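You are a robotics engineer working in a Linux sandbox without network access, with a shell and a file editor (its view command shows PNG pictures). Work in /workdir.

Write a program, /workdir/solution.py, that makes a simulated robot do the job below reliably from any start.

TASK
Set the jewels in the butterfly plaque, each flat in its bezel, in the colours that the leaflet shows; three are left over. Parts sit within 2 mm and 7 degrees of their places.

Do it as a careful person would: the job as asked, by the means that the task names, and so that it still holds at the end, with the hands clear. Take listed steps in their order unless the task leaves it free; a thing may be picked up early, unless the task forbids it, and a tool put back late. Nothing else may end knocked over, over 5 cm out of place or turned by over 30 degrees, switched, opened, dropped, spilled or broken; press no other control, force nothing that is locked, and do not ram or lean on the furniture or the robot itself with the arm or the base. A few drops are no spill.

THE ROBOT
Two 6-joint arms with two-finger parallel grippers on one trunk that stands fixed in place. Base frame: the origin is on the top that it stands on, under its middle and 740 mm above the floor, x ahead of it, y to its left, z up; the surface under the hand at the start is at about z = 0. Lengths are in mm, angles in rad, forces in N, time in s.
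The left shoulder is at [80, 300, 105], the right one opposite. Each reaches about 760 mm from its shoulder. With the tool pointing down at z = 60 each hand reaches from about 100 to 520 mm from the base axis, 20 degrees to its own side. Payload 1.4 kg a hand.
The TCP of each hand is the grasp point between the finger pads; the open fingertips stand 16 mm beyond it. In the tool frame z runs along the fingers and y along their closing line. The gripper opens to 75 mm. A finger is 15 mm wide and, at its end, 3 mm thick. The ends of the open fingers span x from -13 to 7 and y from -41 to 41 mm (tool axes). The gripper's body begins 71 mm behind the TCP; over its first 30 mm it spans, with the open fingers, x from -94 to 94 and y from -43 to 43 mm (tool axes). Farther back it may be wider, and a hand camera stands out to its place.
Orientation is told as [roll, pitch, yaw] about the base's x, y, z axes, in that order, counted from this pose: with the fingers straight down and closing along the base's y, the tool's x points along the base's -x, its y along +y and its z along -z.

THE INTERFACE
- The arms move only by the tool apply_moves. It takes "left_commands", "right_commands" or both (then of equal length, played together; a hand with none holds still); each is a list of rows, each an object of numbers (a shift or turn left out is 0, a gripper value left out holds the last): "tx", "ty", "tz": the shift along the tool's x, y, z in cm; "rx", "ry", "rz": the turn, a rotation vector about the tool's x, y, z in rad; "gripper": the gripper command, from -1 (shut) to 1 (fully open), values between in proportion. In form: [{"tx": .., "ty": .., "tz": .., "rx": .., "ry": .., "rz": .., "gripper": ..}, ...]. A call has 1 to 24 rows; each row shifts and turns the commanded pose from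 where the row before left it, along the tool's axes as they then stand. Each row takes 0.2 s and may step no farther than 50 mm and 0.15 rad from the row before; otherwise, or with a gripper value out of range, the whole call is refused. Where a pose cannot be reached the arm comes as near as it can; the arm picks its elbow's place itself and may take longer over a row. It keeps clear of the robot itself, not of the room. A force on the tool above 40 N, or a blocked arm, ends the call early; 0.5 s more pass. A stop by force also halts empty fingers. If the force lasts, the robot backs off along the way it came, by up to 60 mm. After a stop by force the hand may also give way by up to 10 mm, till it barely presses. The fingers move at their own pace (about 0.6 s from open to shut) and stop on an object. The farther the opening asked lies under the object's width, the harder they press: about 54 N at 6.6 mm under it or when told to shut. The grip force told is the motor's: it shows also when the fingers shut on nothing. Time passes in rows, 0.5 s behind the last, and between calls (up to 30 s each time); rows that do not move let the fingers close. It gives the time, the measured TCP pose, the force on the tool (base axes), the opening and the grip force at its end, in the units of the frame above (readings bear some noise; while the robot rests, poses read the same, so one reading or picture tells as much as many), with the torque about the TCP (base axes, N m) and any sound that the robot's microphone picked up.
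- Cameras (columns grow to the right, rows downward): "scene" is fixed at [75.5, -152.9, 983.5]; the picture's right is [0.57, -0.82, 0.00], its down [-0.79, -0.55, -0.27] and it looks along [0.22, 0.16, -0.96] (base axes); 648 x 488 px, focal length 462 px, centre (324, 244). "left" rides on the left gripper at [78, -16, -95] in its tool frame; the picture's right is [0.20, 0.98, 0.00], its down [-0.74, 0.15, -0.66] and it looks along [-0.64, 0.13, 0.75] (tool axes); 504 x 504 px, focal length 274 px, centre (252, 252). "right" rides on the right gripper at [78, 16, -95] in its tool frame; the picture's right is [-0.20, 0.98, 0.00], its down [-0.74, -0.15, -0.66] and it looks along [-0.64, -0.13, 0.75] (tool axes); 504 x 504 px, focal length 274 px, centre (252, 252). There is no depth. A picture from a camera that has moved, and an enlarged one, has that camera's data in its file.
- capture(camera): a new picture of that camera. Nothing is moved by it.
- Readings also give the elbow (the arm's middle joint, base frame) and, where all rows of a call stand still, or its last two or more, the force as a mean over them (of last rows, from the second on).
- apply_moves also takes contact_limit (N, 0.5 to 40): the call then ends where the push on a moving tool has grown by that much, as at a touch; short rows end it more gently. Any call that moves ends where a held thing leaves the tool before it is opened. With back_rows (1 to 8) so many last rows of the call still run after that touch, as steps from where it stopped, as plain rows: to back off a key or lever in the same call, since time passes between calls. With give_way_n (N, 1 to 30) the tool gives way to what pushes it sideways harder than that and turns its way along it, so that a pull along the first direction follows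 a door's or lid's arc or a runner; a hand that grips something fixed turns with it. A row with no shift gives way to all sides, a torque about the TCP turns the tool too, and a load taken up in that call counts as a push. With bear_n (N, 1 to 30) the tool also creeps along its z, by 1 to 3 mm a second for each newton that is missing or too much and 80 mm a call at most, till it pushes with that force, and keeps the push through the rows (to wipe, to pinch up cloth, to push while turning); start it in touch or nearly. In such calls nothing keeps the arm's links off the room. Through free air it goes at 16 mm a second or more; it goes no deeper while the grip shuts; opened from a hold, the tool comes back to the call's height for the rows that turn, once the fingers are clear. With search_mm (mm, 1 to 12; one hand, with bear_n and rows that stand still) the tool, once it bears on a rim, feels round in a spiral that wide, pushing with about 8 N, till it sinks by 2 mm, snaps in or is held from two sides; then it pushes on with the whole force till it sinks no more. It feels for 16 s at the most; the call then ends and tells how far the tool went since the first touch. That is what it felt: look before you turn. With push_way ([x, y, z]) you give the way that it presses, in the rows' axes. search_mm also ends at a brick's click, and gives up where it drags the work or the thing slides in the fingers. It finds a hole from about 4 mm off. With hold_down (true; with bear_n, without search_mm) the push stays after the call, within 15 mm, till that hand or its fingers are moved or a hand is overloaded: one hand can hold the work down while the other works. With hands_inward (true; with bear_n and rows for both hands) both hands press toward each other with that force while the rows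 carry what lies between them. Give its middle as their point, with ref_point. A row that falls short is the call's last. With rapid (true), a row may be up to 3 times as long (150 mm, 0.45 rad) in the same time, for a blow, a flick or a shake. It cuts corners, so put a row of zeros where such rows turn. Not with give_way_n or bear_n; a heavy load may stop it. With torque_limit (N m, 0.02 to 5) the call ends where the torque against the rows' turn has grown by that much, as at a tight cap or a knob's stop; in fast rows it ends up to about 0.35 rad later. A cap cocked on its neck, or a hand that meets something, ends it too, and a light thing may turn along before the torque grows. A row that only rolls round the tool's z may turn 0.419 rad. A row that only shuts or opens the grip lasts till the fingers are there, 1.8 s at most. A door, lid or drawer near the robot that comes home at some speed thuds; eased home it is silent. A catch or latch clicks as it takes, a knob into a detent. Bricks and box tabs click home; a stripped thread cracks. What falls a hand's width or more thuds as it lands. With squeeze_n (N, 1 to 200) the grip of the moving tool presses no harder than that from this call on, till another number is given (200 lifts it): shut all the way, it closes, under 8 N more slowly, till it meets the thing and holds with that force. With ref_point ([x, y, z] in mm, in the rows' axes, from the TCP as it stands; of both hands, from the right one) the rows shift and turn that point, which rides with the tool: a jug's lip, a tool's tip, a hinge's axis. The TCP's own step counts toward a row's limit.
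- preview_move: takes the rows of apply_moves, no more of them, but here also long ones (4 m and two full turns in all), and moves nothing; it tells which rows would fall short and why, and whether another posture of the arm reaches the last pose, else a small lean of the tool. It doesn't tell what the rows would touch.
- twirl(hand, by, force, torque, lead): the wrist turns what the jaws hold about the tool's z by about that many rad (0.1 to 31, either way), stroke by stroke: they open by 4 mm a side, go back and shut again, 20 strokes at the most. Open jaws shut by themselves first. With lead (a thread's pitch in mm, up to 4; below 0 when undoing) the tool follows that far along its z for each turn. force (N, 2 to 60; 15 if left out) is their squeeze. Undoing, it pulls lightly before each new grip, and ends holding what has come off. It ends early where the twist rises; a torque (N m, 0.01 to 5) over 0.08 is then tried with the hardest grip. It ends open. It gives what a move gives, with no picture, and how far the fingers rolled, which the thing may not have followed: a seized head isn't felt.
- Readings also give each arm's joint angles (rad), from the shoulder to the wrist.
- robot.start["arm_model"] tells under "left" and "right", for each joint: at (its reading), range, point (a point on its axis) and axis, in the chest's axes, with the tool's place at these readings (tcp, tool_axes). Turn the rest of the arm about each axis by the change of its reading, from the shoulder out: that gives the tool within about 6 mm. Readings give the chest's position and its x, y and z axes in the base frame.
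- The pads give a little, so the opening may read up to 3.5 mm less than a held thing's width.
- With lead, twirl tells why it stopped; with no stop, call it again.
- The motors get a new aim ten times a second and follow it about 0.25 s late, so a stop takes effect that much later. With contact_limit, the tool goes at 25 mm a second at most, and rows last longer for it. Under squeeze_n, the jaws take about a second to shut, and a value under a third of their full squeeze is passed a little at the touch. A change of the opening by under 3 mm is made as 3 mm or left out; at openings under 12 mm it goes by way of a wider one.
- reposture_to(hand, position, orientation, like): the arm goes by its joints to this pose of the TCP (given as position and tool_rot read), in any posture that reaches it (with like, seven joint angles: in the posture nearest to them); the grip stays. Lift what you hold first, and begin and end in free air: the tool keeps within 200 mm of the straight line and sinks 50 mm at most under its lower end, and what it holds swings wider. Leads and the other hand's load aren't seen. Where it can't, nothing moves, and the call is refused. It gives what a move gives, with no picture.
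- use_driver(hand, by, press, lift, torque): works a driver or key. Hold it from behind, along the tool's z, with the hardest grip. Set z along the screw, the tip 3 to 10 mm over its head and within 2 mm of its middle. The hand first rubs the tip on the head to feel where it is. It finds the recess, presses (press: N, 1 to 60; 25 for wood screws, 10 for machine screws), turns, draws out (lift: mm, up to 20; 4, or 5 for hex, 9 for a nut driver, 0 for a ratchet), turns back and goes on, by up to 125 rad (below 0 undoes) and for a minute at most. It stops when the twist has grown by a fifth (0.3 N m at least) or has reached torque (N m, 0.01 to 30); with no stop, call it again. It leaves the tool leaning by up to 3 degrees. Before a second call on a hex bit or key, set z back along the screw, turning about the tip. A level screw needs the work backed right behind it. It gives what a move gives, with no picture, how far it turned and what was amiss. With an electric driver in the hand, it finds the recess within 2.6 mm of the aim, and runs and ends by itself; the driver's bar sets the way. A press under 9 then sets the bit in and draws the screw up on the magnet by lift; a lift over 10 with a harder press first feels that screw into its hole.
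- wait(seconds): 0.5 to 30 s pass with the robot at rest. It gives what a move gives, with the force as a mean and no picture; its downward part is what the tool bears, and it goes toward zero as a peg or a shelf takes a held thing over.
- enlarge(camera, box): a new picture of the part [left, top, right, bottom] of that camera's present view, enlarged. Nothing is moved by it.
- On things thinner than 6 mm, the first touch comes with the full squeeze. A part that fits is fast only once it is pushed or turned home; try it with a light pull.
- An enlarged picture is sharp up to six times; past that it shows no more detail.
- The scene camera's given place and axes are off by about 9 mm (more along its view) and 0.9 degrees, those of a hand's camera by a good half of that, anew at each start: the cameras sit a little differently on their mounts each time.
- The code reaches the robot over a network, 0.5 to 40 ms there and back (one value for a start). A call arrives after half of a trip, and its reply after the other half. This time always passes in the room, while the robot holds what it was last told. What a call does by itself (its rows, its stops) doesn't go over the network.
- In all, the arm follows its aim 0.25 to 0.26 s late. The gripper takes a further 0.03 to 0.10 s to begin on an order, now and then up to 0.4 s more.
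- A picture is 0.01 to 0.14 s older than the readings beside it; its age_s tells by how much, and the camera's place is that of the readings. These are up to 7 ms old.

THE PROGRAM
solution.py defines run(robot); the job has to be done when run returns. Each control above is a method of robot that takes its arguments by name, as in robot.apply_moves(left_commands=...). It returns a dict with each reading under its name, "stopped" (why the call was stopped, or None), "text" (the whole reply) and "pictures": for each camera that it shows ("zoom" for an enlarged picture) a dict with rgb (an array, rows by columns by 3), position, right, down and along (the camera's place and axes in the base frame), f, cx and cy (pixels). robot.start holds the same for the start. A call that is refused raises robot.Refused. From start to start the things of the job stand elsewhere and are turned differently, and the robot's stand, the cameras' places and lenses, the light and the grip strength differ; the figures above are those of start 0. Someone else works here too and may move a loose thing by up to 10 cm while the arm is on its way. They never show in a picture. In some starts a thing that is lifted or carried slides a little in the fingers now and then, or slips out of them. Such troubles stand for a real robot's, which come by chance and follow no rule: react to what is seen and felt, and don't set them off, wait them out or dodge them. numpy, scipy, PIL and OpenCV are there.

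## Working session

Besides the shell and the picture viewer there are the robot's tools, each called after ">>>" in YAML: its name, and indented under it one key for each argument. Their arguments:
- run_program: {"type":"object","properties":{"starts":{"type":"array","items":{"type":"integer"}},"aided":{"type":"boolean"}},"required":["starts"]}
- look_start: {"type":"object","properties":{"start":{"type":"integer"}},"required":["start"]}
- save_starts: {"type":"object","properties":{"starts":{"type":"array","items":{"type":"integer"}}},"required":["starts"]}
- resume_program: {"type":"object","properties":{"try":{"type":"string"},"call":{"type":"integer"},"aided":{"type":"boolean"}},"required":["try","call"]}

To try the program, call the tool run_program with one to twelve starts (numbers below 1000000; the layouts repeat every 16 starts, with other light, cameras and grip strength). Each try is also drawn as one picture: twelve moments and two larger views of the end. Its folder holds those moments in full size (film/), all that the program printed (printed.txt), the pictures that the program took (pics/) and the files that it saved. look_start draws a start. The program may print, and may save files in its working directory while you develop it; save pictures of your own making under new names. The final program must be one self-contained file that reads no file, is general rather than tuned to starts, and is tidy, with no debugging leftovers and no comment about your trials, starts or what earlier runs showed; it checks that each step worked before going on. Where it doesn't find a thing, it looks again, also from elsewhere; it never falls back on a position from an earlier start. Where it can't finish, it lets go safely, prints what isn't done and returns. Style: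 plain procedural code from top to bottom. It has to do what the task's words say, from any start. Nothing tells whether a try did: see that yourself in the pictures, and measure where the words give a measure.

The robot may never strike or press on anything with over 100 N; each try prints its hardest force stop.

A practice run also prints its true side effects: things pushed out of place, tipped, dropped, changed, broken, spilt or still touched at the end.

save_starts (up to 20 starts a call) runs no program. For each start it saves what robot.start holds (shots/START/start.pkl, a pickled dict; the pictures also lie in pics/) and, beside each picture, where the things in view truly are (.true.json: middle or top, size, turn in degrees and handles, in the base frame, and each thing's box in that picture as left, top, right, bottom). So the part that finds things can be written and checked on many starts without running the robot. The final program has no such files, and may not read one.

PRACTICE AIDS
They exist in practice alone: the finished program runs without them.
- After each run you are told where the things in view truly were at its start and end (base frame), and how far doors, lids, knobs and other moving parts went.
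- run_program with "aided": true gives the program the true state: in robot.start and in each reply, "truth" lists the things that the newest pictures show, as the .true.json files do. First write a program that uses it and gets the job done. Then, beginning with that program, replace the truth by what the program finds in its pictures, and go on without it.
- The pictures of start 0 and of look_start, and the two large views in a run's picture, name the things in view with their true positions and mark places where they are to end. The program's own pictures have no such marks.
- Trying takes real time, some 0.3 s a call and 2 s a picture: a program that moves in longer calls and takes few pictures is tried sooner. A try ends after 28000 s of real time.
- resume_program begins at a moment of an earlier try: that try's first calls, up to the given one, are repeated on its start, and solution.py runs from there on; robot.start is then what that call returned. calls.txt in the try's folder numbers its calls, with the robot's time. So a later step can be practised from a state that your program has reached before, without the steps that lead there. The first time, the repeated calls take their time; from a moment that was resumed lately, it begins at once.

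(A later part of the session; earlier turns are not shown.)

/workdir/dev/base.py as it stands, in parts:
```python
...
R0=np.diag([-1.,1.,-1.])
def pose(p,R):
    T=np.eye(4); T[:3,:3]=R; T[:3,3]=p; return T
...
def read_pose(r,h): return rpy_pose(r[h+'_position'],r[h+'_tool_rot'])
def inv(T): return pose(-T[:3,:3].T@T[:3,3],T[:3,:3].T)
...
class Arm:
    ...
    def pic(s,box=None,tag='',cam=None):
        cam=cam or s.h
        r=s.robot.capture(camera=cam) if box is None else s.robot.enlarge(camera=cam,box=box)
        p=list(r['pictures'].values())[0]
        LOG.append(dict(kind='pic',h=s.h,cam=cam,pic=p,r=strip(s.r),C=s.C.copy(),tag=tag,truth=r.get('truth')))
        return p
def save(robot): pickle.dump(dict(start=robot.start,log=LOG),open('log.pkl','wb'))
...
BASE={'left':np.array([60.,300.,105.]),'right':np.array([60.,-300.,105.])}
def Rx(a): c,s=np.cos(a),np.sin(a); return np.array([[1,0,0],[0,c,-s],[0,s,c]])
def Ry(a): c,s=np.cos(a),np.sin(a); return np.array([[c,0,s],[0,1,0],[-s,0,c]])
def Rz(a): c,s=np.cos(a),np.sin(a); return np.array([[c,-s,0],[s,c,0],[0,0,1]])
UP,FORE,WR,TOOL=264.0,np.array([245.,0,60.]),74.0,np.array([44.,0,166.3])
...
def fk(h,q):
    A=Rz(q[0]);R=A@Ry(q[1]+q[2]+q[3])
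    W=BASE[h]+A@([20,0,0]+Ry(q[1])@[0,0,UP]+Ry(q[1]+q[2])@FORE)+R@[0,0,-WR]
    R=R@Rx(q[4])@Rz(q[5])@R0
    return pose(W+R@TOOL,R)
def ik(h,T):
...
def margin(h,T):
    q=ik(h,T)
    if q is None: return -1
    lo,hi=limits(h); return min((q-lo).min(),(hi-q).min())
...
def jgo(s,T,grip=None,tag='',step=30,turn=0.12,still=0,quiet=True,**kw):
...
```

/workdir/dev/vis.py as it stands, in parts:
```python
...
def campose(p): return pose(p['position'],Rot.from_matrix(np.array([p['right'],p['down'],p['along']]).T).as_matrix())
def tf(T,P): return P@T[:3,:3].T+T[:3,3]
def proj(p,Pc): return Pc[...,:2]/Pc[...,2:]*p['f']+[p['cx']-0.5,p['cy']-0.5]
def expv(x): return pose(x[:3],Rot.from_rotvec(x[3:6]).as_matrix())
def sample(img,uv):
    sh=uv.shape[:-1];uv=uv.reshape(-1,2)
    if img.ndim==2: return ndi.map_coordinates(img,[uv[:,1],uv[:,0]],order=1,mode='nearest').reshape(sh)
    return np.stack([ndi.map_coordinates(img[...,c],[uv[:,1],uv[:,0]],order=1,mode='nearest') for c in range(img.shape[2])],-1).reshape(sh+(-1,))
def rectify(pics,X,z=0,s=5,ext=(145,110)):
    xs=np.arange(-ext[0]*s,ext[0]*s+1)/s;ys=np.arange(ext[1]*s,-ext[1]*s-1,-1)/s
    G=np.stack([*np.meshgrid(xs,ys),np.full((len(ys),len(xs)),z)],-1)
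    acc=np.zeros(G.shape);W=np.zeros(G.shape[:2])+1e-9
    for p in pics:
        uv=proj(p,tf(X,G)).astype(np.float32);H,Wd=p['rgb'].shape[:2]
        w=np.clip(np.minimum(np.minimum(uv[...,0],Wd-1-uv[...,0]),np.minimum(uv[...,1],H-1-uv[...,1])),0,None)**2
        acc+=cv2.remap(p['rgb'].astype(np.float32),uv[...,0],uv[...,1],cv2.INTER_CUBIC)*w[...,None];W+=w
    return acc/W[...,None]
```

```bash
cd /workdir; cat > dev/plq.py <<'EOF'
from vis import *
UPPER=[(13.2,23.1),(28.7,55.1),(30.0,57.2),(31.7,59.0),(34.2,60.7),(80.5,89.5),(84.7,91.2),(88.3,91.6),(90.3,91.4),(109.5,87.8),(112.2,86.7),(114.3,85.3),(116.3,83.2),(118.2,80.3),(119.4,77.0),(125.7,25.4),(125.6,21.9),(125.1,19.5),(124.2,17.2),(114.4,2.4),(111.7,-0.6),(108.1,-2.8),(105.2,-3.5),(103.2,-3.7),(24.7,-2.0),(22.7,-1.6),(19.0,0.1),(16.7,1.9),(14.4,4.6)]
LOWER=[(17.1,-12.0),(19.7,-9.7),(21.4,-8.7),(24.2,-7.6),(27.4,-7.2),(65.8,-9.6),(68.7,-10.4),(72.2,-12.3),(100.2,-40.8),(101.5,-42.4),(102.7,-44.6),(103.5,-47.0),(104.0,-49.9),(102.8,-70.9),(101.6,-75.7),(99.6,-79.1),(96.7,-81.6),(94.5,-82.8),(91.3,-83.9),(70.1,-87.4),(65.6,-86.7),(61.2,-84.2),(27.4,-58.5),(25.5,-56.9),(23.8,-54.4),(23.0,-52.7),(14.1,-24.6),(13.6,-21.1),(13.9,-18.2),(15.4,-14.4),(17.1,-12.0)]
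FEELER=[(3.5,62.0),(4.6,66.3),(6.6,70.3),(8.8,73.7),(11.7,77.1),(15.7,80.9),(19.5,84.1),(24.4,87.7)]
BORDER=[(0,94.45),(124,94.45),(126.1,94.0),(127.9,92.8),(129.1,91.0),(129.5,89),(129.5,-89),(129.1,-91.0),(127.9,-92.8),(126.1,-94.0),(124,-94.45),(0,-94.45)]
def along(P,d):
    P=np.array(P,float);L=np.r_[0,np.cumsum(np.linalg.norm(np.diff(P,axis=0),axis=1))];t=np.arange(d/2,L[-1],d)
    f=lambda t: np.stack([np.interp(t,L,P[:,k]) for k in range(P.shape[1])],-1)
    T=f(t+0.1)-f(t-0.1);return f(t),T/np.linalg.norm(T,axis=1)[:,None]
_l=[along([(x*m,y,0) for x,y in c],2.0) for c in (UPPER,LOWER,FEELER,BORDER) for m in (1,-1)]
LP=np.vstack([a for a,b in _l]);LT=np.vstack([b for a,b in _l])
RINGS=[(0,46,13,13,0),(0,8,11,15.5,0),(0,-42,10,22,0)]+[(m*x,y,a,b,m*t) for m in(1,-1) for x,y,a,b,t in[(92,66,13,13,0),(100,20,13.5,13.5,0),(52,31,20,15.5,0.5),(44,-32,17.5,13,-0.7),(81,-62,13,13,0)]]
RP=np.vstack([tf(pose([x,y,2],Rz(t)),np.c_[a*np.cos(np.arange(16)*np.pi/8),b*np.sin(np.arange(16)*np.pi/8),np.zeros(16)]) for x,y,a,b,t in RINGS])
def blue(p): return np.log(ndi.gaussian_filter(p['rgb'][...,2].astype(np.float32),0.6)+8)
def ridges(p,g,X,reach):
    Pc=tf(X,LP);H,W=g.shape;ok=Pc[:,2]>30
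    uv=proj(p,np.where(ok[:,None],Pc,1));ok&=(uv>3).all(1)&(uv<[W-4,H-4]).all(1)
    i=np.flatnonzero(ok);uv=uv[i]
    t=proj(p,tf(X,LP[i]+LT[i]))-uv;n=t[:,::-1]*[1,-1]/np.linalg.norm(t,axis=1)[:,None]
    side=LT[i][:,[1,0,2]]*[1,-1,0];mm=abs(((proj(p,tf(X,LP[i]+side))-uv)*n).sum(1))
    w=np.maximum(mm*1.1,2.0)
    d=np.linspace(-1,1,int(reach*4)*2+1)*reach
    S=lambda o: sample(g,uv[:,None]+n[:,None]*(d[None]+o[:,None])[...,None])
    c=(S(w*0.2)+S(-w*0.2))/2;a,b=S(w),S(-w)
    r=np.minimum(a,b)-c;k=r.argmax(1);j=np.arange(len(i))
    e=np.exp(c);ref=np.exp(np.minimum(a,b))[j,k]
    wt=np.clip((ref+e[j,k])[:,None]/2-e,0,None)*(abs(d[None]-d[k][:,None])<w[:,None])
    off=(wt*d).sum(1)/(wt.sum(1)+1e-9)
    good=(r[j,k]>0.12)&(k>1)&(k<len(d)-2)
    return i[good],(uv+n*off[:,None])[good],n[good],len(i)
def fit_lines(p,X,reaches=(8,5,3,2.5)):
    g=blue(p)
    for reach in reaches:
        i,uv,n,tot=ridges(p,g,X,reach)
        if len(i)<15: return X,0,tot,9
        c=LP[i].mean(0);Tc=pose(c,np.eye(3))
        f=lambda x: ((proj(p,tf(X@Tc@expv(x)@inv(Tc),LP[i]))-uv)*n).sum(1)
        r=least_squares(f,np.zeros(6),loss='cauchy',f_scale=max(reach/8,0.3),x_scale=[1,1,1,.01,.01,.01],max_nfev=15);X=X@Tc@expv(r.x)@inv(Tc)
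    return X,(abs(r.fun)<0.7).sum(),tot,np.median(abs(r.fun))
def coarse(p,X,sig=(10,0.05),N=4000,seed=0):
    g=blue(p);k=cv2.getStructuringElement(cv2.MORPH_ELLIPSE,(15,15))
    rgb=ndi.gaussian_filter(p['rgb'].astype(np.float32),(1,1,0))
    m=(cv2.morphologyEx(g,cv2.MORPH_BLACKHAT,k)>0.3)&(rgb[...,0]>1.2*rgb[...,2])
    dt=cv2.distanceTransform((~m).astype(np.uint8),cv2.DIST_L2,3);H,W=dt.shape
    rng=np.random.default_rng(seed);P=np.vstack([LP[::3],RP])
    Pc=tf(X,P);piv=np.array([0,0,130.]);best=np.zeros((1,6))
    for scale,cap in[(1,16),(.4,12),(.2,8),(.1,5),(.04,4)]:
        x=best[rng.integers(len(best),size=N)]+rng.normal(size=(N,6))*np.repeat(sig,3)*scale;x[:len(best)]=best
        Q=np.einsum('nij,pj->npi',Rot.from_rotvec(x[:,3:]).as_matrix(),Pc-piv)+piv+x[:,None,:3]
        Q[...,2]=np.maximum(Q[...,2],1);uv=np.rint(proj(p,Q)).astype(int);ok=(uv>=0).all(-1)&(uv<[W,H]).all(-1)
        v=dt[uv[...,1].clip(0,H-1),uv[...,0].clip(0,W-1)]
        sc=(ok*(0.55-np.minimum(v/cap,1)).clip(-0.15,1)).sum(1)
        best=x[np.argsort(-sc)[:30]];N=1500
    return pose(piv,np.eye(3))@expv(best[0])@pose(-piv,np.eye(3))@X
def draw(p,X,P=LP,im=None,col=(255,0,0)):
    im=p['rgb'].copy() if im is None else im
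    Pc=tf(X,P)
    for u in proj(p,Pc[Pc[:,2]>10]): 
        if abs(u).max()<5000: cv2.circle(im,tuple(np.rint(u*8).astype(int).tolist()),4,col,-1,cv2.LINE_AA,3)
    return im
EOF
cat > dev/m3.py <<'EOF'
from plq import *
D=pickle.load(open('runs/004_start3/log.pkl','rb'))
PL=pose([240,63,20],Rz(np.radians(-84)))
out=[];last=None
for e in D['log']:
    if e['kind']=='pic' and e['tag'][:4] in('view','lash'):
        p=e['pic'];X=inv(campose(p))@PL;t=time.time()
        if e['tag']!='view' and last is not None: X=inv(campose(p))@last
        else: X=coarse(p,X)
        X,n,tot,med=fit_lines(p,X)
        if e['tag']!='view': last=campose(p)@X
        Ct=PL@inv(X);Cr=campose(p)
        if e['tag']=='view': print(e['h'][0],n,tot,round(med,2),(Ct[:3,3]-Cr[:3,3]).round(1),np.degrees(Rot.from_matrix(Ct[:3,:3]@Cr[:3,:3].T).as_rotvec()).round(2),ik(e['h'],read_pose(e['r'],e['h'])).round(2),round(time.time()-t,1))
        out.append(dict(e,X=X,n=n,tot=tot,med=med))
pickle.dump(out,open('tmp/views3.pkl','wb'))
EOF
python3 dev/m3.py
```

```text
l 416 438 0.07 [ -1.4   0.7 -11.6] [ 0.16 -3.95  1.08] [-0.46 -0.05  0.53 -0.48 -0.01  1.09] 1.0
l 657 875 0.07 [ -0.6 -10.2 -13.3] [-0.98 -3.54  1.12] [-0.76  0.06  0.37 -0.44 -0.01  0.03] 0.9
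l 697 946 0.07 [ -6.8 -15.5 -12.7] [-1.66 -2.99  1.12] [-1.08 -0.04  0.47 -0.42 -0.01 -0.38] 0.8
l 567 740 0.07 [ -6.2 -13.9 -17.3] [-1.79 -3.29  0.56] [-1.06  0.43 -0.01 -0.24  0.02 -0.17] 0.8
l 528 561 0.07 [ -7.8 -16.8 -13.7] [-1.52 -2.95  1.1 ] [-1.17  0.36 -0.02 -0.32  0.   -0.46] 0.8
l 338 494 0.06 [ -0.1  -9.2 -11.9] [-0.32 -3.47  0.68] [-0.53  0.25  0.11 -0.35 -0.   -0.24] 0.8
l 576 620 0.06 [ -2.3 -14.5 -16.2] [-1.49 -3.25  1.08] [-1.08  0.45 -0.22 -0.24 -0.01  0.23] 0.8
l 496 533 0.07 [ -2.1  -1.4 -12.5] [-0.06 -3.98  0.71] [-0.58  0.08  0.34 -0.41 -0.    1.08] 0.8
l 492 534 0.08 [-13.5 -15.6  -8.5] [-1.67 -2.55  1.09] [-1.25  0.03  0.39 -0.42 -0.01 -1.13] 0.9
l 436 443 0.07 [ 1.6 -4.6 -8.5] [-1.   -3.65  0.83] [-0.76  0.15  0.28 -0.59  0.24  0.99] 0.9
l 621 704 0.07 [ -8.7 -15.7  -4.3] [-0.76 -3.03  1.15] [-0.88  0.09  0.28 -0.48 -0.28 -1.2 ] 0.9
l 498 575 0.08 [ -2.5  -3.3 -16.3] [-0.07 -4.05  0.59] [-0.53  0.31  0.16 -0.32 -0.13  0.64] 0.8
l 720 1033 0.06 [ -3.8  -4.9 -16.7] [-0.77 -3.8   0.99] [-0.96  0.39 -0.06 -0.27 -0.19  1.27] 0.8
l 603 689 0.07 [ -3.5  -9.2 -18.6] [-1.12 -3.81  0.61] [-0.9   0.59 -0.23 -0.19 -0.11  0.49] 0.8
l 624 968 0.07 [ -6.3 -14.4  -3.4] [-0.38 -3.19  0.9 ] [-0.62 -0.01  0.45 -0.54 -0.28 -1.23] 0.8
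l 552 710 0.07 [  0.4 -11.4  -6.8] [-0.54 -3.26  0.97] [-0.52 -0.09  0.55 -0.74 -0.14 -0.42] 0.8
l 643 750 0.07 [-11.9 -13.   -4.8] [-1.01 -2.9   1.14] [-0.93  0.3   0.07 -0.37 -0.01 -1.58] 0.8
l 394 395 0.06 [ 2.1 -8.5 -8.5] [-0.7  -3.47  0.94] [-0.6   0.01  0.36 -0.65  0.06  0.22] 0.8
l 610 734 0.08 [ -0.4  -3.5 -13.4] [-0.6  -3.96  1.06] [-0.72 -0.05  0.51 -0.47  0.    0.94] 0.9
l 378 387 0.05 [ -5.1 -15.6 -12.1] [-1.15 -3.13  1.17] [-0.98  0.62 -0.39 -0.24 -0.01 -0.53] 0.8
l 484 522 0.07 [-12.4 -15.6  -3.2] [-0.52 -2.99  0.69] [-0.95  0.42 -0.08 -0.31 -0.3  -1.63] 0.8
l 445 472 0.05 [ -4.4 -16.1 -15. ] [-1.52 -3.    1.06] [-1.1   0.54 -0.28 -0.26 -0.01 -0.21] 0.8
r 839 994 0.06 [ 10.  -11.1  -5.5] [-3.26  0.34  4.74] [ 1.21  0.41 -0.13 -0.47 -0.22 -0.92] 0.9
r 796 935 0.07 [ 3.3 -8.  -6.1] [-0.67  0.57  5.  ] [ 0.94  0.67 -0.42 -0.17  0.18 -1.07] 0.9
r 605 1074 0.06 [13.8 -9.7 -5.5] [-3.32 -0.6   4.69] [ 1.41  0.1   0.32 -0.65 -0.18 -0.73] 0.9
r 661 1074 0.07 [ 13.3 -10.7  -5.9] [-3.27 -0.51  4.74] [ 1.43  0.13  0.24 -0.56 -0.2  -0.86] 0.9
r 724 1074 0.07 [ 13.2 -10.3  -6. ] [-3.28 -0.57  4.69] [ 1.44  0.15  0.14 -0.48 -0.2  -0.85] 0.8
r 716 1074 0.06 [10.9  6.4 -2.5] [-2.27  0.52  5.09] [ 0.91  0.11  0.12 -0.22  0.02  1.24] 0.9
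r 714 1074 0.05 [13.7 -7.6 -3.7] [-3.09 -0.36  4.72] [ 1.22 -0.05  0.37 -0.58 -0.07 -0.34] 0.9
r 629 1074 0.07 [ 12.8 -10.1  -4.9] [-3.18 -0.3   4.76] [ 1.33 -0.23  0.42 -0.4  -0.18 -0.76] 0.9
r 666 862 0.06 [ 7.6  7.4 -3. ] [-2.48 -0.14  5.05] [ 1.12  0.08  0.26 -0.33  0.02  1.53] 0.9
r 352 1074 0.14 [ 13.8 -23.6   7.6] [-1.18  1.05  5.98] [ 1.1  -0.42  0.61 -0.47 -0.03 -0.19] 0.9
r 609 856 0.05 [ 3.8 -9.7 -6.7] [-0.69  0.21  4.98] [ 1.08  0.21  0.15 -0.3   0.2  -1.23] 0.8
r 543 1074 0.09 [14.1 -2.  -2.4] [-2.43 -0.8   4.96] [ 1.11 -0.46  0.62 -0.41  0.14  0.39] 0.9
r 344 392 0.07 [ 5.3 -7.6 -2.6] [-1.06  1.29  5.1 ] [ 0.65  0.18  0.11 -0.28  0.02 -0.57] 0.8
r 282 377 0.07 [ 3.6 -9.3 -4.3] [-1.08  1.12  4.77] [ 0.73  0.08  0.29 -0.35  0.02 -0.99] 0.8
r 409 409 0.05 [ 8.8  5.7 -4. ] [-2.5  -0.57  4.77] [ 1.42 -0.06  0.36 -0.3   0.02  1.4 ] 0.8
r 170 366 0.04 [ 4.6 -8.8 -3.8] [-0.17  0.83  4.96] [ 0.72 -0.19  0.55 -0.2   0.15 -0.8 ] 0.8
r 545 876 0.06 [10.8 -8.5 -3.1] [-2.79  0.51  4.66] [ 0.91 -0.18  0.5  -0.59 -0.08 -0.35] 0.8
r 631 682 0.06 [  3.7 -10.2  -6.1] [-1.32  0.67  4.81] [ 0.95  0.23  0.05 -0.27  0.01 -1.25] 0.8
r 560 1074 0.07 [14.6 -4.6 -2.1] [-2.16  0.61  4.75] [ 1.11 -0.15  0.46 -0.3   0.02  0.04] 0.8
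r 728 1074 0.05 [10.7  6.4 -2.8] [-2.96  0.68  4.77] [ 1.11  0.16  0.24 -0.35 -0.16  1.27] 0.9
r 472 513 0.06 [10.8  5.3 -2.9] [-2.55 -0.51  4.84] [ 1.38 -0.14  0.45 -0.31  0.02  1.17] 0.8
r 592 952 0.06 [14.2 -0.2 -1.9] [-2.54 -1.3   4.94] [ 1.25 -0.24  0.57 -0.59  0.15  0.46] 0.9
```

```bash
cd /workdir; cat > dev/m4.py <<'EOF'
from plq import *
V=pickle.load(open('tmp/views3.pkl','rb'))
def nomcam(h):
    s=1 if h=='left' else -1
    R=np.array([[0.20*s,0.98,0],[-0.74,0.15*s,-0.66],[-0.64,0.13*s,0.75]]).T
    u,_,v=np.linalg.svd(R);return pose([78,-16*s,-95],u@v)
def logv(T): return np.r_[T[:3,3],Rot.from_matrix(T[:3,:3]).as_rotvec()]
def grav(h,q):
    # potential gradient for point masses on the links (rough), N m
    def U(q):
        T=fk(h,q);e=UP*np.cos(q[1]);w=e+(Ry(q[1]+q[2])@FORE)[2]
        return 9.81e-3*(1.2*e/2+1.0*(e+w)/2+0.5*w+0.8*(T[2,3]-105+tf(pose([0,0,0],T[:3,:3]),np.array([-40,0,-110.]))[2]))
    return np.array([(U(q+d*1e-4)-U(q-d*1e-4))/2e-4 for d in np.eye(6)])
if __name__=='__main__':
  for h in ['left','right']:
    E=[e for e in V if e['h']==h and e['med']<0.085 and e['tag']=='view']
    Q=[ik(h,read_pose(e['r'],h)) for e in E];G=[grav(h,q) for q in Q]
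    def cam(x,q,g): return fk(h,q+x[:6]/100-np.r_[0,x[16:19],0,0]*g/100)@nomcam(h)@expv(x[6:12]*[1,1,1,.01,.01,.01])
    def pl(x): return pose(np.array([240,63,20.])+x[12:15],Rz(np.radians(-84)+x[15]/100))
    piv=pose([0,0,135],np.eye(3))
    def err(x,e,q,g):
        A=inv(pl(x))@cam(x,q,g)@piv;B=inv(e['X'])@piv
        return np.r_[B[:3,3]-A[:3,3],Rot.from_matrix(B[:3,:3]@A[:3,:3].T).as_rotvec()*200]
    for sg in [1e-4,1]:
        sig=np.r_[[5]*6,[6]*3,[1]*3,.3,.3,3,.5,[sg]*3]
        f=lambda x: np.concatenate([err(x,e,q,g) for e,q,g in zip(E,Q,G)]+[x/sig])
        r=least_squares(f,np.zeros(19));print(h,r.x.round(2));print('rms',r.fun[:-19].reshape(-1,6).std(0).round(2))
    if h=='left':
        L=[e for e in V if e['tag'][:4]=='lash'];x=r.x
        for e in L:
            q=ik(h,read_pose(e['r'],h));Tt=pl(x)@inv(e['X'])@inv(nomcam(h)@expv(x[6:12]*[1,1,1,.01,.01,.01]))
            qt=ik(h,Tt);qc=ik(h,e['C'])
            if e is L[0]: q0,qt0,qc0=q,qt,qc
            j=int(e['tag'][4])
            print(j,'cmd %5.1f read %5.1f true %5.1f'%((qc-qc0)[j]*1e3,(q-q0)[j]*1e3,(qt-qt0)[j]*1e3),((qt-qt0-q+q0)*1e3).round(1))
EOF
python3 dev/m4.py
```

```text
left [ -4.05  -0.98   6.38 -10.21   3.75   3.29   2.32   5.02   5.79  -0.24  -0.24  -0.51   0.76  -0.51  -6.67  -2.43   0.    -0.    -0.  ]
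rms [1.07 0.74 1.8  0.55 0.99 0.68]
left [-4.05 -4.08  4.03 -7.57  3.72  3.19  2.33  3.98  7.34 -0.15 -0.19 -0.47  0.5  -0.14 -1.4  -2.54  0.35  0.13  0.96]
rms [0.8  0.82 1.13 0.65 1.01 0.69]
0 cmd   0.0 read   0.0 true   0.0 [0. 0. 0. 0. 0. 0.]
0 cmd -24.0 read -12.0 true  -6.9 [ 5.1  1.7 -1.8  0.5 -0.4 -0.6]
0 cmd -32.0 read -19.4 true -15.3 [ 4.1  2.1 -1.2  0.8  0.6  0.9]
0 cmd -40.0 read -30.0 true -25.2 [ 4.7  1.  -0.1 -0.5  0.4  0.4]
0 cmd -48.0 read -38.4 true -33.7 [ 4.7  2.1 -1.8  0.5  0.4  0.1]
0 cmd -32.0 read -32.8 true -33.6 [-0.8  1.6 -0.9  0.6  0.4  0.6]
0 cmd -24.0 read -22.0 true -23.7 [-1.8  0.8  0.3 -1.5  1.2  0.6]
0 cmd -16.0 read -14.1 true -15.1 [-1.  -0.1  0.7 -1.2  0.3 -0.5]
0 cmd  -8.0 read  -2.3 true  -3.2 [-0.9  0.9 -0.1 -0.5  1.3 -0.7]
0 cmd   0.0 read   1.7 true   0.7 [-1.   0.3 -0.6  0.2  0.7 -0.7]
0 cmd -24.0 read -10.9 true  -5.7 [ 5.2  2.1 -1.1  0.   0.9 -0.3]
1 cmd  30.0 read  27.3 true  28.9 [ 4.2  1.6 -0.1 -1.5  2.3 -0.7]
1 cmd  -0.0 read  26.6 true  28.8 [ 4.5  2.2  0.2 -2.2  1.2 -0.6]
1 cmd -10.0 read  14.9 true  17.4 [ 2.9  2.5 -0.5 -1.4  1.7  0.8]
1 cmd -20.0 read   0.1 true   2.7 [ 2.9  2.6 -1.2 -0.4  1.2  0.8]
1 cmd -30.0 read -11.7 true  -9.4 [ 1.   2.3 -2.1  1.1  3.5  0.8]
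1 cmd -10.0 read -11.0 true  -9.4 [ 2.4  1.6 -1.6  0.8  1.9 -0.6]
1 cmd  -0.0 read  -0.7 true   0.3 [ 1.4  1.  -0.6 -0.3  1.9  1.4]
1 cmd  10.0 read  11.0 true  10.7 [ 1.7 -0.3  1.  -2.4  1.3  0.1]
1 cmd  20.0 read  16.8 true  17.9 [ 1.6  1.1 -0.6 -0.4  1.2  0.1]
1 cmd  30.0 read  26.6 true  28.3 [ 3.7  1.7 -0.4 -0.5  1.9  0.3]
1 cmd  -0.0 read  16.6 true  19.3 [ 1.8  2.7 -2.  -0.1  2.3  1.1]
2 cmd  30.0 read  20.2 true  19.0 [ 1.5  1.6 -1.1 -0.8  2.8  2.6]
2 cmd   0.0 read   9.2 true   9.5 [ 2.8  2.6  0.3 -1.4  1.2 -0.8]
2 cmd -10.0 read   4.0 true   2.3 [ 2.   2.9 -1.7  0.8  2.3 -0.1]
2 cmd -20.0 read  -9.2 true  -8.8 [ 1.7  1.6  0.4 -0.9  1.4  0.1]
2 cmd -30.0 read -25.1 true -26.3 [ 0.9  1.8 -1.2  0.5  2.2 -0. ]
2 cmd -10.0 read -18.7 true -20.0 [ 3.9  2.6 -1.3 -0.8  0.7 -0.7]
2 cmd   0.0 read  -4.8 true  -6.1 [ 0.5  1.5 -1.4  0.6  2.4  0.7]
2 cmd  10.0 read  -1.8 true  -1.7 [ 0.9  1.   0.1 -1.8  1.5  0.3]
2 cmd  20.0 read  17.2 true  16.4 [ 3.3  1.6 -0.8 -1.   1.9 -0. ]
2 cmd  30.0 read  26.4 true  25.4 [ 2.6  1.9 -1.  -0.3  1.7  0.8]
2 cmd   0.0 read   1.1 true   1.9 [ 3.1  1.4  0.8 -1.8  2.2  0.2]
3 cmd  45.0 read  39.5 true  37.1 [ 1.4  0.7 -0.2 -2.5  2.2  2.3]
3 cmd   0.0 read   7.5 true   6.4 [-0.2  1.6  0.1 -1.   1.8  0.5]
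3 cmd -15.0 read -10.9 true -11.3 [ 0.1  0.7 -0.2 -0.5  1.4  0.1]
3 cmd -30.0 read -25.1 true -25.3 [ 0.2  1.6 -0.2 -0.2  1.9  0.1]
3 cmd -45.0 read -36.8 true -35.9 [ 1.6  3.3 -1.7  0.8  2.4 -1.1]
3 cmd -15.0 read -26.8 true -28.3 [ 0.9  2.5 -0.4 -1.5  2.9  1.4]
3 cmd   0.0 read  -9.4 true -11.7 [ 2.   1.9 -0.3 -2.3  0.5  0.4]
3 cmd  15.0 read   3.2 true   2.1 [ 0.3  3.1 -1.2 -1.   2.3  0.2]
3 cmd  30.0 read  22.4 true  21.1 [ 2.3  1.2 -1.1 -1.2  1.   0.5]
3 cmd  45.0 read  36.2 true  34.5 [ 1.6  1.7 -0.5 -1.7  1.7  1.3]
3 cmd   0.0 read  -1.4 true  -1.2 [ 2.9  2.7 -1.2  0.1  1.7 -0.4]
4 cmd  45.0 read  41.6 true  41.0 [ 4.8  3.1 -1.  -0.3 -0.7 -0.4]
4 cmd   0.0 read   5.8 true   9.2 [ 1.8  2.  -0.2 -1.9  3.3  0.7]
4 cmd -15.0 read  -4.6 true  -1.4 [ 4.5  1.9 -0.3 -0.7  3.3 -1.2]
4 cmd -30.0 read -18.5 true -15.9 [ 3.6  2.3 -1.2 -0.3  2.6 -0.5]
4 cmd -45.0 read -34.5 true -30.7 [ 1.9  0.7  1.5 -3.6  3.8  1. ]
4 cmd -15.0 read -20.2 true -19.6 [-0.2  0.8  0.3 -1.7  0.6  0.3]
4 cmd   0.0 read  -5.5 true  -4.1 [ 0.2  1.8 -1.5  0.8  1.4  1.1]
4 cmd  15.0 read   6.5 true   7.2 [ 0.7  2.3 -0.4 -0.2  0.7  0.6]
4 cmd  30.0 read  23.3 true  23.0 [ 1.2  0.9  1.  -1.5 -0.2  1.2]
4 cmd  45.0 read  34.4 true  33.8 [-0.2  1.6 -0.1 -0.2 -0.6 -0.4]
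4 cmd   0.0 read   8.4 true  10.9 [ 0.8  1.5 -0.3 -0.5  2.5  0.5]
5 cmd  60.0 read  54.2 true  54.4 [ 0.5  2.  -1.5  0.3  2.9  0.1]
5 cmd   0.0 read   4.6 true   4.8 [-0.   1.9 -0.5 -0.8  2.4  0.2]
5 cmd -20.0 read -11.5 true -11.0 [ 0.1  1.9 -1.1 -0.4  2.2  0.5]
5 cmd -40.0 read -30.4 true -30.2 [ 4.1  1.8 -0.6 -1.   2.   0.3]
5 cmd -60.0 read -47.5 true -47.4 [ 4.1  1.3  0.1 -1.2  1.7  0.1]
5 cmd -20.0 read -18.3 true -19.4 [ 4.2  2.5 -0.4 -1.9  2.1 -1.2]
5 cmd   0.0 read   3.4 true   2.9 [ 4.7  2.1 -1.1 -0.7  2.3 -0.4]
5 cmd  20.0 read  20.1 true  19.2 [ 3.4  2.3 -1.4 -0.6  2.4 -0.9]
5 cmd  40.0 read  36.4 true  35.3 [ 2.6  1.9 -0.8 -0.7  2.5 -1.1]
5 cmd  60.0 read  55.2 true  55.5 [ 2.4  1.7 -0.2 -1.1  2.7  0.3]
5 cmd   0.0 read  10.2 true  12.3 [ 0.5  2.1 -1.1 -0.6  2.3  2.1]
right [-1.12  1.61 -0.98  2.48 -1.28  7.43  1.38 -0.31  3.33  1.01  0.53  0.01 -0.55 -0.77  1.33 -1.7  -0.    0.    0.  ]
rms [1.46 0.81 1.07 0.67 0.69 0.5 ]
right [-1.02  2.31 -6.26  2.46 -1.33  7.29  1.35 -2.35  5.68  0.9   0.56  0.05 -0.45 -0.56 -1.78 -1.71 -0.11  1.15  1.5 ]
rms [1.18 0.87 0.71 0.5  0.63 0.5 ]
```

```bash
cd /workdir; python3 - <<'EOF'
s=open('dev/m4.py').read()
a=s[s.index('def nomcam'):s.index("if __name__")]
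open('dev/cal3.py','w').write(a+'''
def expv(x): return pose(x[:3],Rot.from_rotvec(x[3:6]).as_matrix())
def tf(T,P): return P@T[:3,:3].T+T[:3,3]
CAL={'left':np.array([-4.05,-4.08,4.03,-7.57,3.72,3.19,2.33,3.98,7.34,-0.15,-0.19,-0.47,0.5,-0.14,-1.4,-2.54,0.35,0.13,0.96]),
'right':np.array([-1.02,2.31,-6.26,2.46,-1.33,7.29,1.35,-2.35,5.68,0.9,0.56,0.05,-0.45,-0.56,-1.78,-1.71,-0.11,1.15,1.5])}
def truetool(h,T):
    x=CAL[h];q=ik(h,T);return fk(h,q+x[:6]/100-np.r_[0,x[16:19],0,0]*grav(h,q)/100)
def truecam(h,T): return truetool(h,T)@nomcam(h)@expv(CAL[h][6:12]*[1,1,1,.01,.01,.01])
def tocmd(h,T):
    x=CAL[h];q=ik(h,T)
    if q is None: return None
    return fk(h,q-x[:6]/100+np.r_[0,x[16:19],0,0]*grav(h,q)/100)
def tool(p,yaw,pitch=0,roll=0): return pose(p,Rz(yaw)@Ry(pitch)@Rx(roll)@R0)
''')
EOF
cat > dev/e3.py <<'EOF'
def run(robot):
    L=Arm(robot,'left');R=Arm(robot,'right')
    J={'left':[('round',318,273),('oval',384,274),('square',251,341),('oval',186,272)],'right':[('oblong',192,-168),('marquise',254,-239),('teardrop',391,-177),('hexagon',258,-171),('teardrop',322,-242)]}
    PL=pose([240,63,20],Rz(np.radians(-85.3)))
    B=[('b_'+n,*tf(PL,np.array([x,y,0.]))[:2]) for n,x,y in [('round',-92,66),('hexagon',-100,20),('teardrop',-52,31),('oval',-44,-32),('square',-81,-62),('oblong',0,8),('marquise',0,-42)]]
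    def zoom(A,P,half,tag):
        Pc=tf(inv(truecam(A.h,read_pose(A.r,A.h))),np.array(P,float));u=Pc[:2]/Pc[2]*273.7+252
        u=np.clip(u,half,504-half);A.pic([int(u[0]-half),int(u[1]-half),int(u[0]+half),int(u[1]+half)],tag=tag)
    for A in (L,R):
        for n,x,y in J[A.h]+(B if A is L else []):
            b=n.startswith('b_');bear=np.arctan2(y-BASE[A.h][1],x-60)
            for yaw,back in [(bear,45),(bear+1.3*(1 if A is R else -1),0),(bear-1.3*(1 if A is R else -1),-45)]:
                if b and back<0: back=0
                T=tocmd(A.h,tool([x+back*np.cos(yaw),y+back*np.sin(yaw),52 if b else 50],yaw))
                if T is None or margin(A.h,T)<0.05: continue
                U=A.C.copy();U[2,3]=max(U[2,3],80);V=T.copy();V[2,3]=80
                A.jgo(U);A.jgo(V);A.jgo(T,still=2,grip=1)
                if b: A.pic(tag='ctx')
                zoom(A,[x,y,22 if b else 12],55,n)
        U=A.C.copy();U[2,3]=100;A.jgo(U)
        A.jgo(tool([330,BASE[A.h][1]*1.0,120],0))
    save(robot)
EOF
cat dev/base.py dev/cal3.py dev/e3.py > solution.py
```

```text
(no output)
```

>>> run_program:
  starts: [3]

```text
start 3: the program ran to its end; ended at 200 s after 217 calls; force stops 0; side effects: none; picture: runs/005_start3/film.png
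truly, at the start (base frame, mm): butterfly plaque middle [240.0, 63.0, 12.0], turned -84.0 degrees; yellow round jewel middle [318.0, 273.0, 12.0], turned -9.0 degrees; red oblong jewel middle [192.0, -168.0, 12.0], turned -2.0 degrees; blue marquise jewel middle [254.0, -239.0, 12.0], turned 9.0 degrees; purple teardrop jewel middle [190.0, -236.0, 12.0], turned -19.0 degrees; pink round jewel middle [252.0, 273.0, 12.0], turned -25.0 degrees; teal hexagon jewel middle [258.0, -171.0, 12.0], turned 17.0 degrees; green oval jewel middle [317.0, 341.0, 12.0], turned 13.0 degrees; orange square jewel middle [251.0, 341.0, 12.0], turned 1.0 degrees; purple teardrop jewel middle [391.0, -177.0, 12.0], turned 19.0 degrees; pink round jewel middle [185.0, 340.0, 12.0], turned 4.0 degrees; teal hexagon jewel middle [386.0, -245.0, 12.0], turned 31.0 degrees; green oval jewel middle [384.0, 274.0, 12.0], turned -20.0 degrees; orange square jewel middle [324.0, -174.0, 12.0], turned 1.0 degrees; blue round jewel middle [383.0, 342.0, 12.0], turned -1.0 degrees; green teardrop jewel middle [322.0, -242.0, 12.0], turned 4.0 degrees
truly, at the end (base frame, mm): butterfly plaque middle [240.0, 63.0, 12.0], turned -84.0 degrees; yellow round jewel middle [318.0, 273.0, 12.0], turned -9.0 degrees; red oblong jewel middle [192.0, -168.0, 12.0], turned -2.0 degrees; blue marquise jewel middle [254.0, -239.0, 12.0], turned 9.0 degrees; purple teardrop jewel middle [190.0, -236.0, 12.0], turned -19.0 degrees; pink round jewel middle [291.0, 302.0, 12.0], turned -21.0 degrees; teal hexagon jewel middle [258.0, -171.0, 12.0], turned 17.0 degrees; purple teardrop jewel middle [391.0, -177.0, 12.0], turned 19.0 degrees; pink round jewel middle [185.0, 340.0, 12.0], turned 4.0 degrees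; teal hexagon jewel middle [386.0, -245.0, 12.0], turned 31.0 degrees; green oval jewel middle [384.0, 274.0, 12.0], turned -20.0 degrees; orange square jewel middle [324.0, -174.0, 12.0], turned 1.0 degrees; green teardrop jewel middle [322.0, -242.0, 12.0], turned 4.0 degrees; jewel tray middle [289.0, -207.0, 5.0], turned -93.0 degrees; leaflet middle [574.0, 72.0, 133.0], turned -91.0 degrees; jewel tray middle [284.0, 307.0, 5.0], turned -89.0 degrees
rm would meet the robot's body; short by 16.0 mm and 0.0 rad)"]
 None ['left hand out of reach, approached as far as the arm can: row 1 (row 1: joint 4 at its end (1 is at the shoulder); short by 16.0 mm and 0.0 rad)']
 None ['left hand out of reach, approached as far as the arm can: row 1 (row 1: joint 4 at its end (1 is at the shoulder); short by 4.0 mm and 0.052 rad)']
 None ["left hand out of reach, approached as far as the arm can: row 1 (row 1: the arm would meet the robot's body; short by 18.0 mm and 0.0 rad)"]
 None ['left hand out of reach, approached as far as the arm can: row 1 (row 1: joint 4 at its end (1 is at the shoulder); short by 18.0 mm and 0.0 rad)']
 None ["left hand out of reach, approached as far as the arm can: row 1 (row 1: the arm would meet the robot's body; short by 4.0 mm and 0.07 rad)"]
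 None ["left hand out of reach, approached as far as the arm can: row 1 (row 1: the arm would meet the robot's body; short by 20.0 mm and 0.0 rad)"]
 None ['left hand out of reach, approached as far as the arm can: row 1 (row 1: joint 4 at its end (1 is at the shoulder); short by 21.0 mm and 0.0 rad)']
 None ['left hand out of reach, approached as far as the arm can: row 1 (row 1: joint 4 at its end (1 is at the shoulder); short by 4.0 mm and 0.052 rad)']
 None ["left hand out of reach, approached as far as the arm can: row 1 (row 1: the arm would meet the robot's body; short by 19.0 mm and 0.0 rad)"]
 None ['left hand out of reach, approached as far as the arm can: row 1 (row 1: joint 4 at its end (1 is at the shoulder); short by 19.0 mm and 0.0 rad)']
 None ["left hand out of reach, approached as far as the arm can: row 1 (row 1: the arm would meet the robot's body; short by 5.0 mm and 0.087 rad)"]
 None ["left hand out of reach, approached as far as the arm can: row 1 (row 1: the arm would meet the robot's body; short by 24.0 mm and 0.0 rad)"]
 None ['left hand out of reach, approached as far as the arm can: row 1 (row 1: joint 4 at its end (1 is at the shoulder); short by 23.0 mm and 0.0 rad)']
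 None ["left hand out of reach, approached as far as the arm can: row 1 (row 1: the arm would meet the robot's body; short by 4.0 mm and 0.087 rad)"]
 None ["left hand out of reach, approached as far as the arm can: row 1 (row 1: the arm would meet the robot's body; short by 20.0 mm and 0.0 rad)"]
 None ['left hand out of reach, approached as far as the arm can: row 1 (row 1: joint 4 at its end (1 is at the shoulder); short by 19.0 mm and 0.0 rad)']
```

```bash
cd /workdir; python3 - <<'EOF'
import pickle,cv2,numpy as np
D=pickle.load(open('runs/005_start3/log.pkl','rb'))
P=[e for e in D['log'] if e['kind']=='pic' and e['tag']!='ctx'];print([e['tag'] for e in P])
J=[e for e in P if e['tag'][:2]!='b_']
def g(im): return (255*(cv2.resize(im,(250,250),interpolation=cv2.INTER_AREA)/255*1.6).clip(0,1)**0.7).astype(np.uint8)
ims=[g(e['pic']['rgb']) for e in J][:24];ims+=[ims[0]*0]*(24-len(ims))
cv2.imwrite('tmp/a.png',np.vstack([np.hstack(ims[i:i+6]) for i in range(0,24,6)])[:,:,::-1])
EOF
```

```text
['round', 'round', 'round', 'oval', 'oval', 'oval', 'square', 'square', 'square', 'oval', 'oval', 'oval', 'b_round', 'b_round', 'b_round', 'b_hexagon', 'b_hexagon', 'b_hexagon', 'b_teardrop', 'b_teardrop', 'b_teardrop', 'b_oval', 'b_oval', 'b_oval', 'b_square', 'b_square', 'b_square', 'b_oblong', 'b_oblong', 'b_oblong', 'b_marquise', 'b_marquise', 'b_marquise', 'oblong', 'oblong', 'oblong', 'marquise', 'marquise', 'marquise', 'teardrop', 'teardrop', 'teardrop', 'hexagon', 'hexagon', 'hexagon', 'teardrop', 'teardrop', 'teardrop']
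```

```bash
cd /workdir; head -3 runs/005_start3/printed.txt | cut -c1-250; python3 - <<'EOF'
import sys; sys.path.insert(0,'dev')
from base import *
np.set_printoptions(suppress=True,linewidth=170)
D=pickle.load(open('runs/005_start3/log.pkl','rb'))
n=0
for i,e in enumerate(D['log']):
    if e['kind']=='move':
        r=e['r'];M=read_pose(r,e['h'])
        if r['stopped'] or any('reach' in k or 'short' in k for k in r):
            print(i,'from',prev['C'][:3,3].round(),ik(e['h'],prev['C']).round(2),'to',e['C'][:3,3].round(),ik(e['h'],e['C']).round(2),'at',M[:3,3],ik(e['h'],M).round(2),r['t'],list(r.keys())[:4]);n+=1
            if n>2: break
        prev=e
EOF
```

```text
 None ["left hand out of reach, approached as far as the arm can: row 1 (row 1: the arm would meet the robot's body; short by 8.0 mm and 0.0 rad)"]
 None ["left hand out of reach, approached as far as the arm can: row 7 (row 7: the arm would meet the robot's body; short by 3.0 mm and 0.087 rad)"]
 None ["left hand out of reach, approached as far as the arm can: row 1 (row 1: the arm would meet the robot's body; short by 18.0 mm and 0.0 rad)"]
42 from [179. 275.  80.] [-0.47 -0.45  0.78 -0.26 -0.04 -1.04] to [179. 275.  57.] [-0.47 -0.44  0.87 -0.36 -0.04 -1.04] at [179.  275.1  66. ] [-0.47 -0.44  0.84 -0.32 -0.04 -1.03] 56.4 ['stopped', 't', 'left_position', 'left_tool_rot']
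45 from [179. 275.  80.] [-0.47 -0.45  0.78 -0.26 -0.04 -1.04] to [158. 233.  80.] [-0.19 -0.53  0.83 -0.23 -0.04  1.28] at [153.8 276.5  87.8] [-0.38 -0.47  0.77 -0.23 -0.03 -0.43] 59.1 ['stopped', 't', 'left_position', 'left_tool_rot']
46 from [158. 233.  80.] [-0.19 -0.53  0.83 -0.23 -0.04  1.28] to [158. 233.  60.] [-0.19 -0.52  0.91 -0.32 -0.04  1.28] at [153.8 276.5  87.8] [-0.38 -0.47  0.77 -0.23 -0.03 -0.43] 59.9 ['stopped', 't', 'left_position', 'left_tool_rot']
```

View /workdir/tmp/a.png

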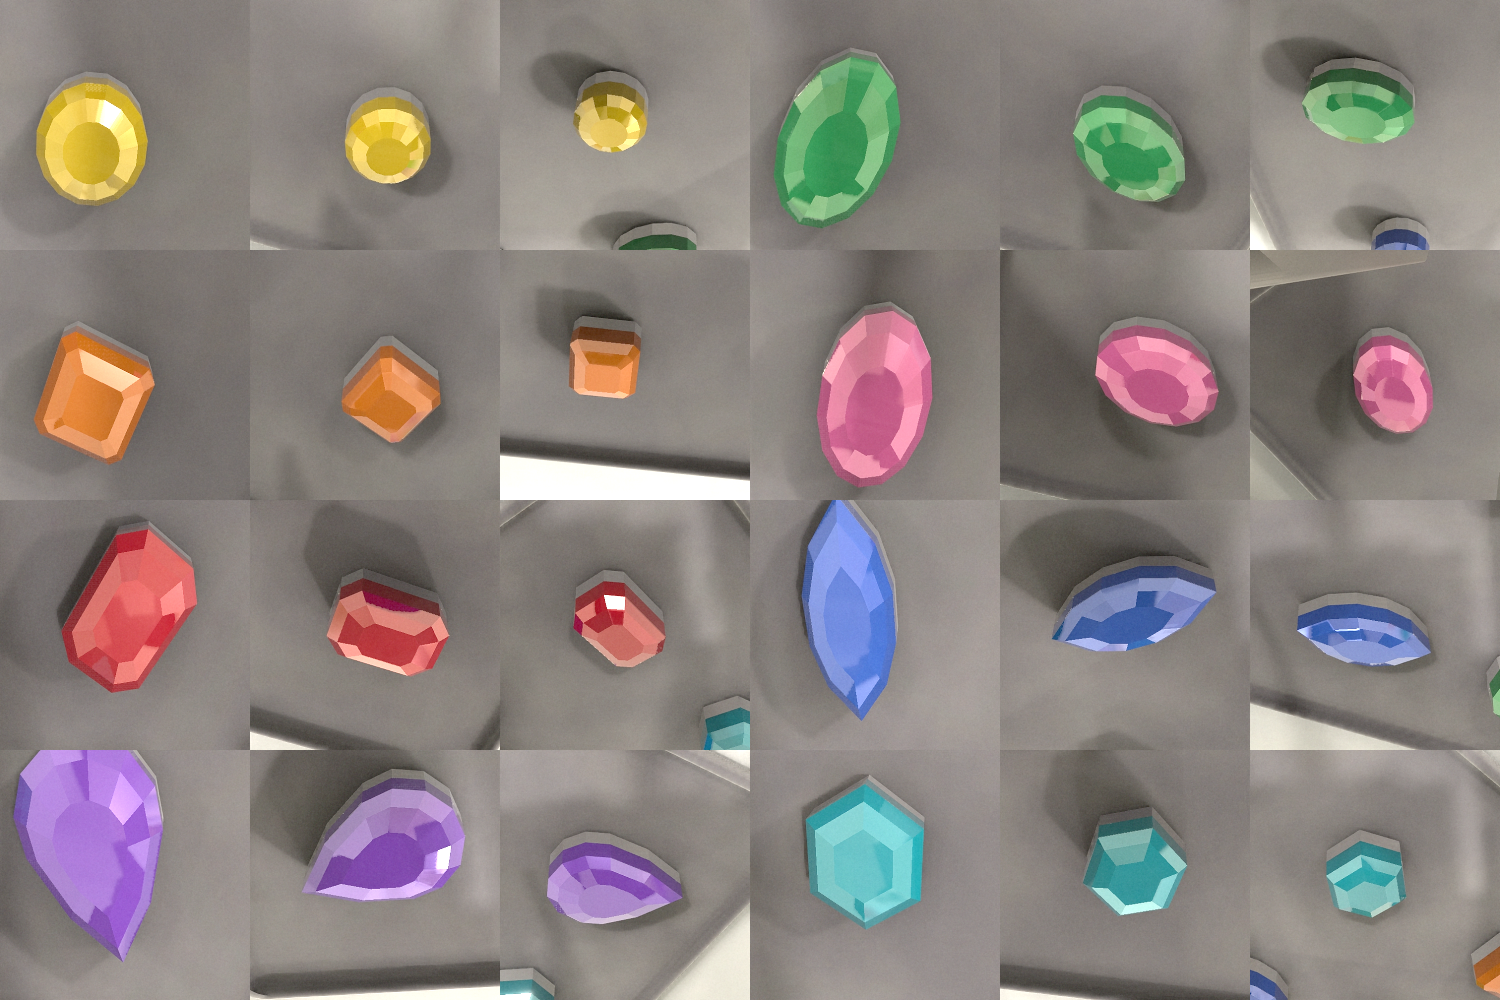

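```bash
cd /workdir; cat > dev/m5.py <<'EOF'
from plq import *
D=pickle.load(open('runs/004_start3/log.pkl','rb'))
tiles=[e['pic'] for e in D['log'] if e['kind']=='pic' and e['tag']=='tile']
X=np.load('tmp/Xscene.npy')
ims=[]
for x,y,a in [(0,46,90),(100,20,0),(54,30,210),(44,-32,-40),(81,-62,-40),(0,8,90),(0,-42,90)]:
    im=rectify(tiles,X@pose([x,y,0],Rz(np.radians(a))),z=4,s=9,ext=(28,19));im=np.clip(im*1.3,0,255).astype(np.uint8).copy()
    for k in range(-25,26,5):
        cv2.line(im,(252+9*k,0),(252+9*k,8 if k else 342),(0,0,255),1)
        cv2.line(im,(0,171+9*k),(8 if k else 504,171+9*k),(0,0,255),1)
    ims.append(im)
cv2.imwrite('tmp/a.png',np.vstack([np.hstack([ims[0],ims[2],ims[3]]),np.hstack([ims[4],ims[5],ims[6]])])[:,:,::-1])
EOF
python3 dev/m5.py
```

```text
(no output)
```

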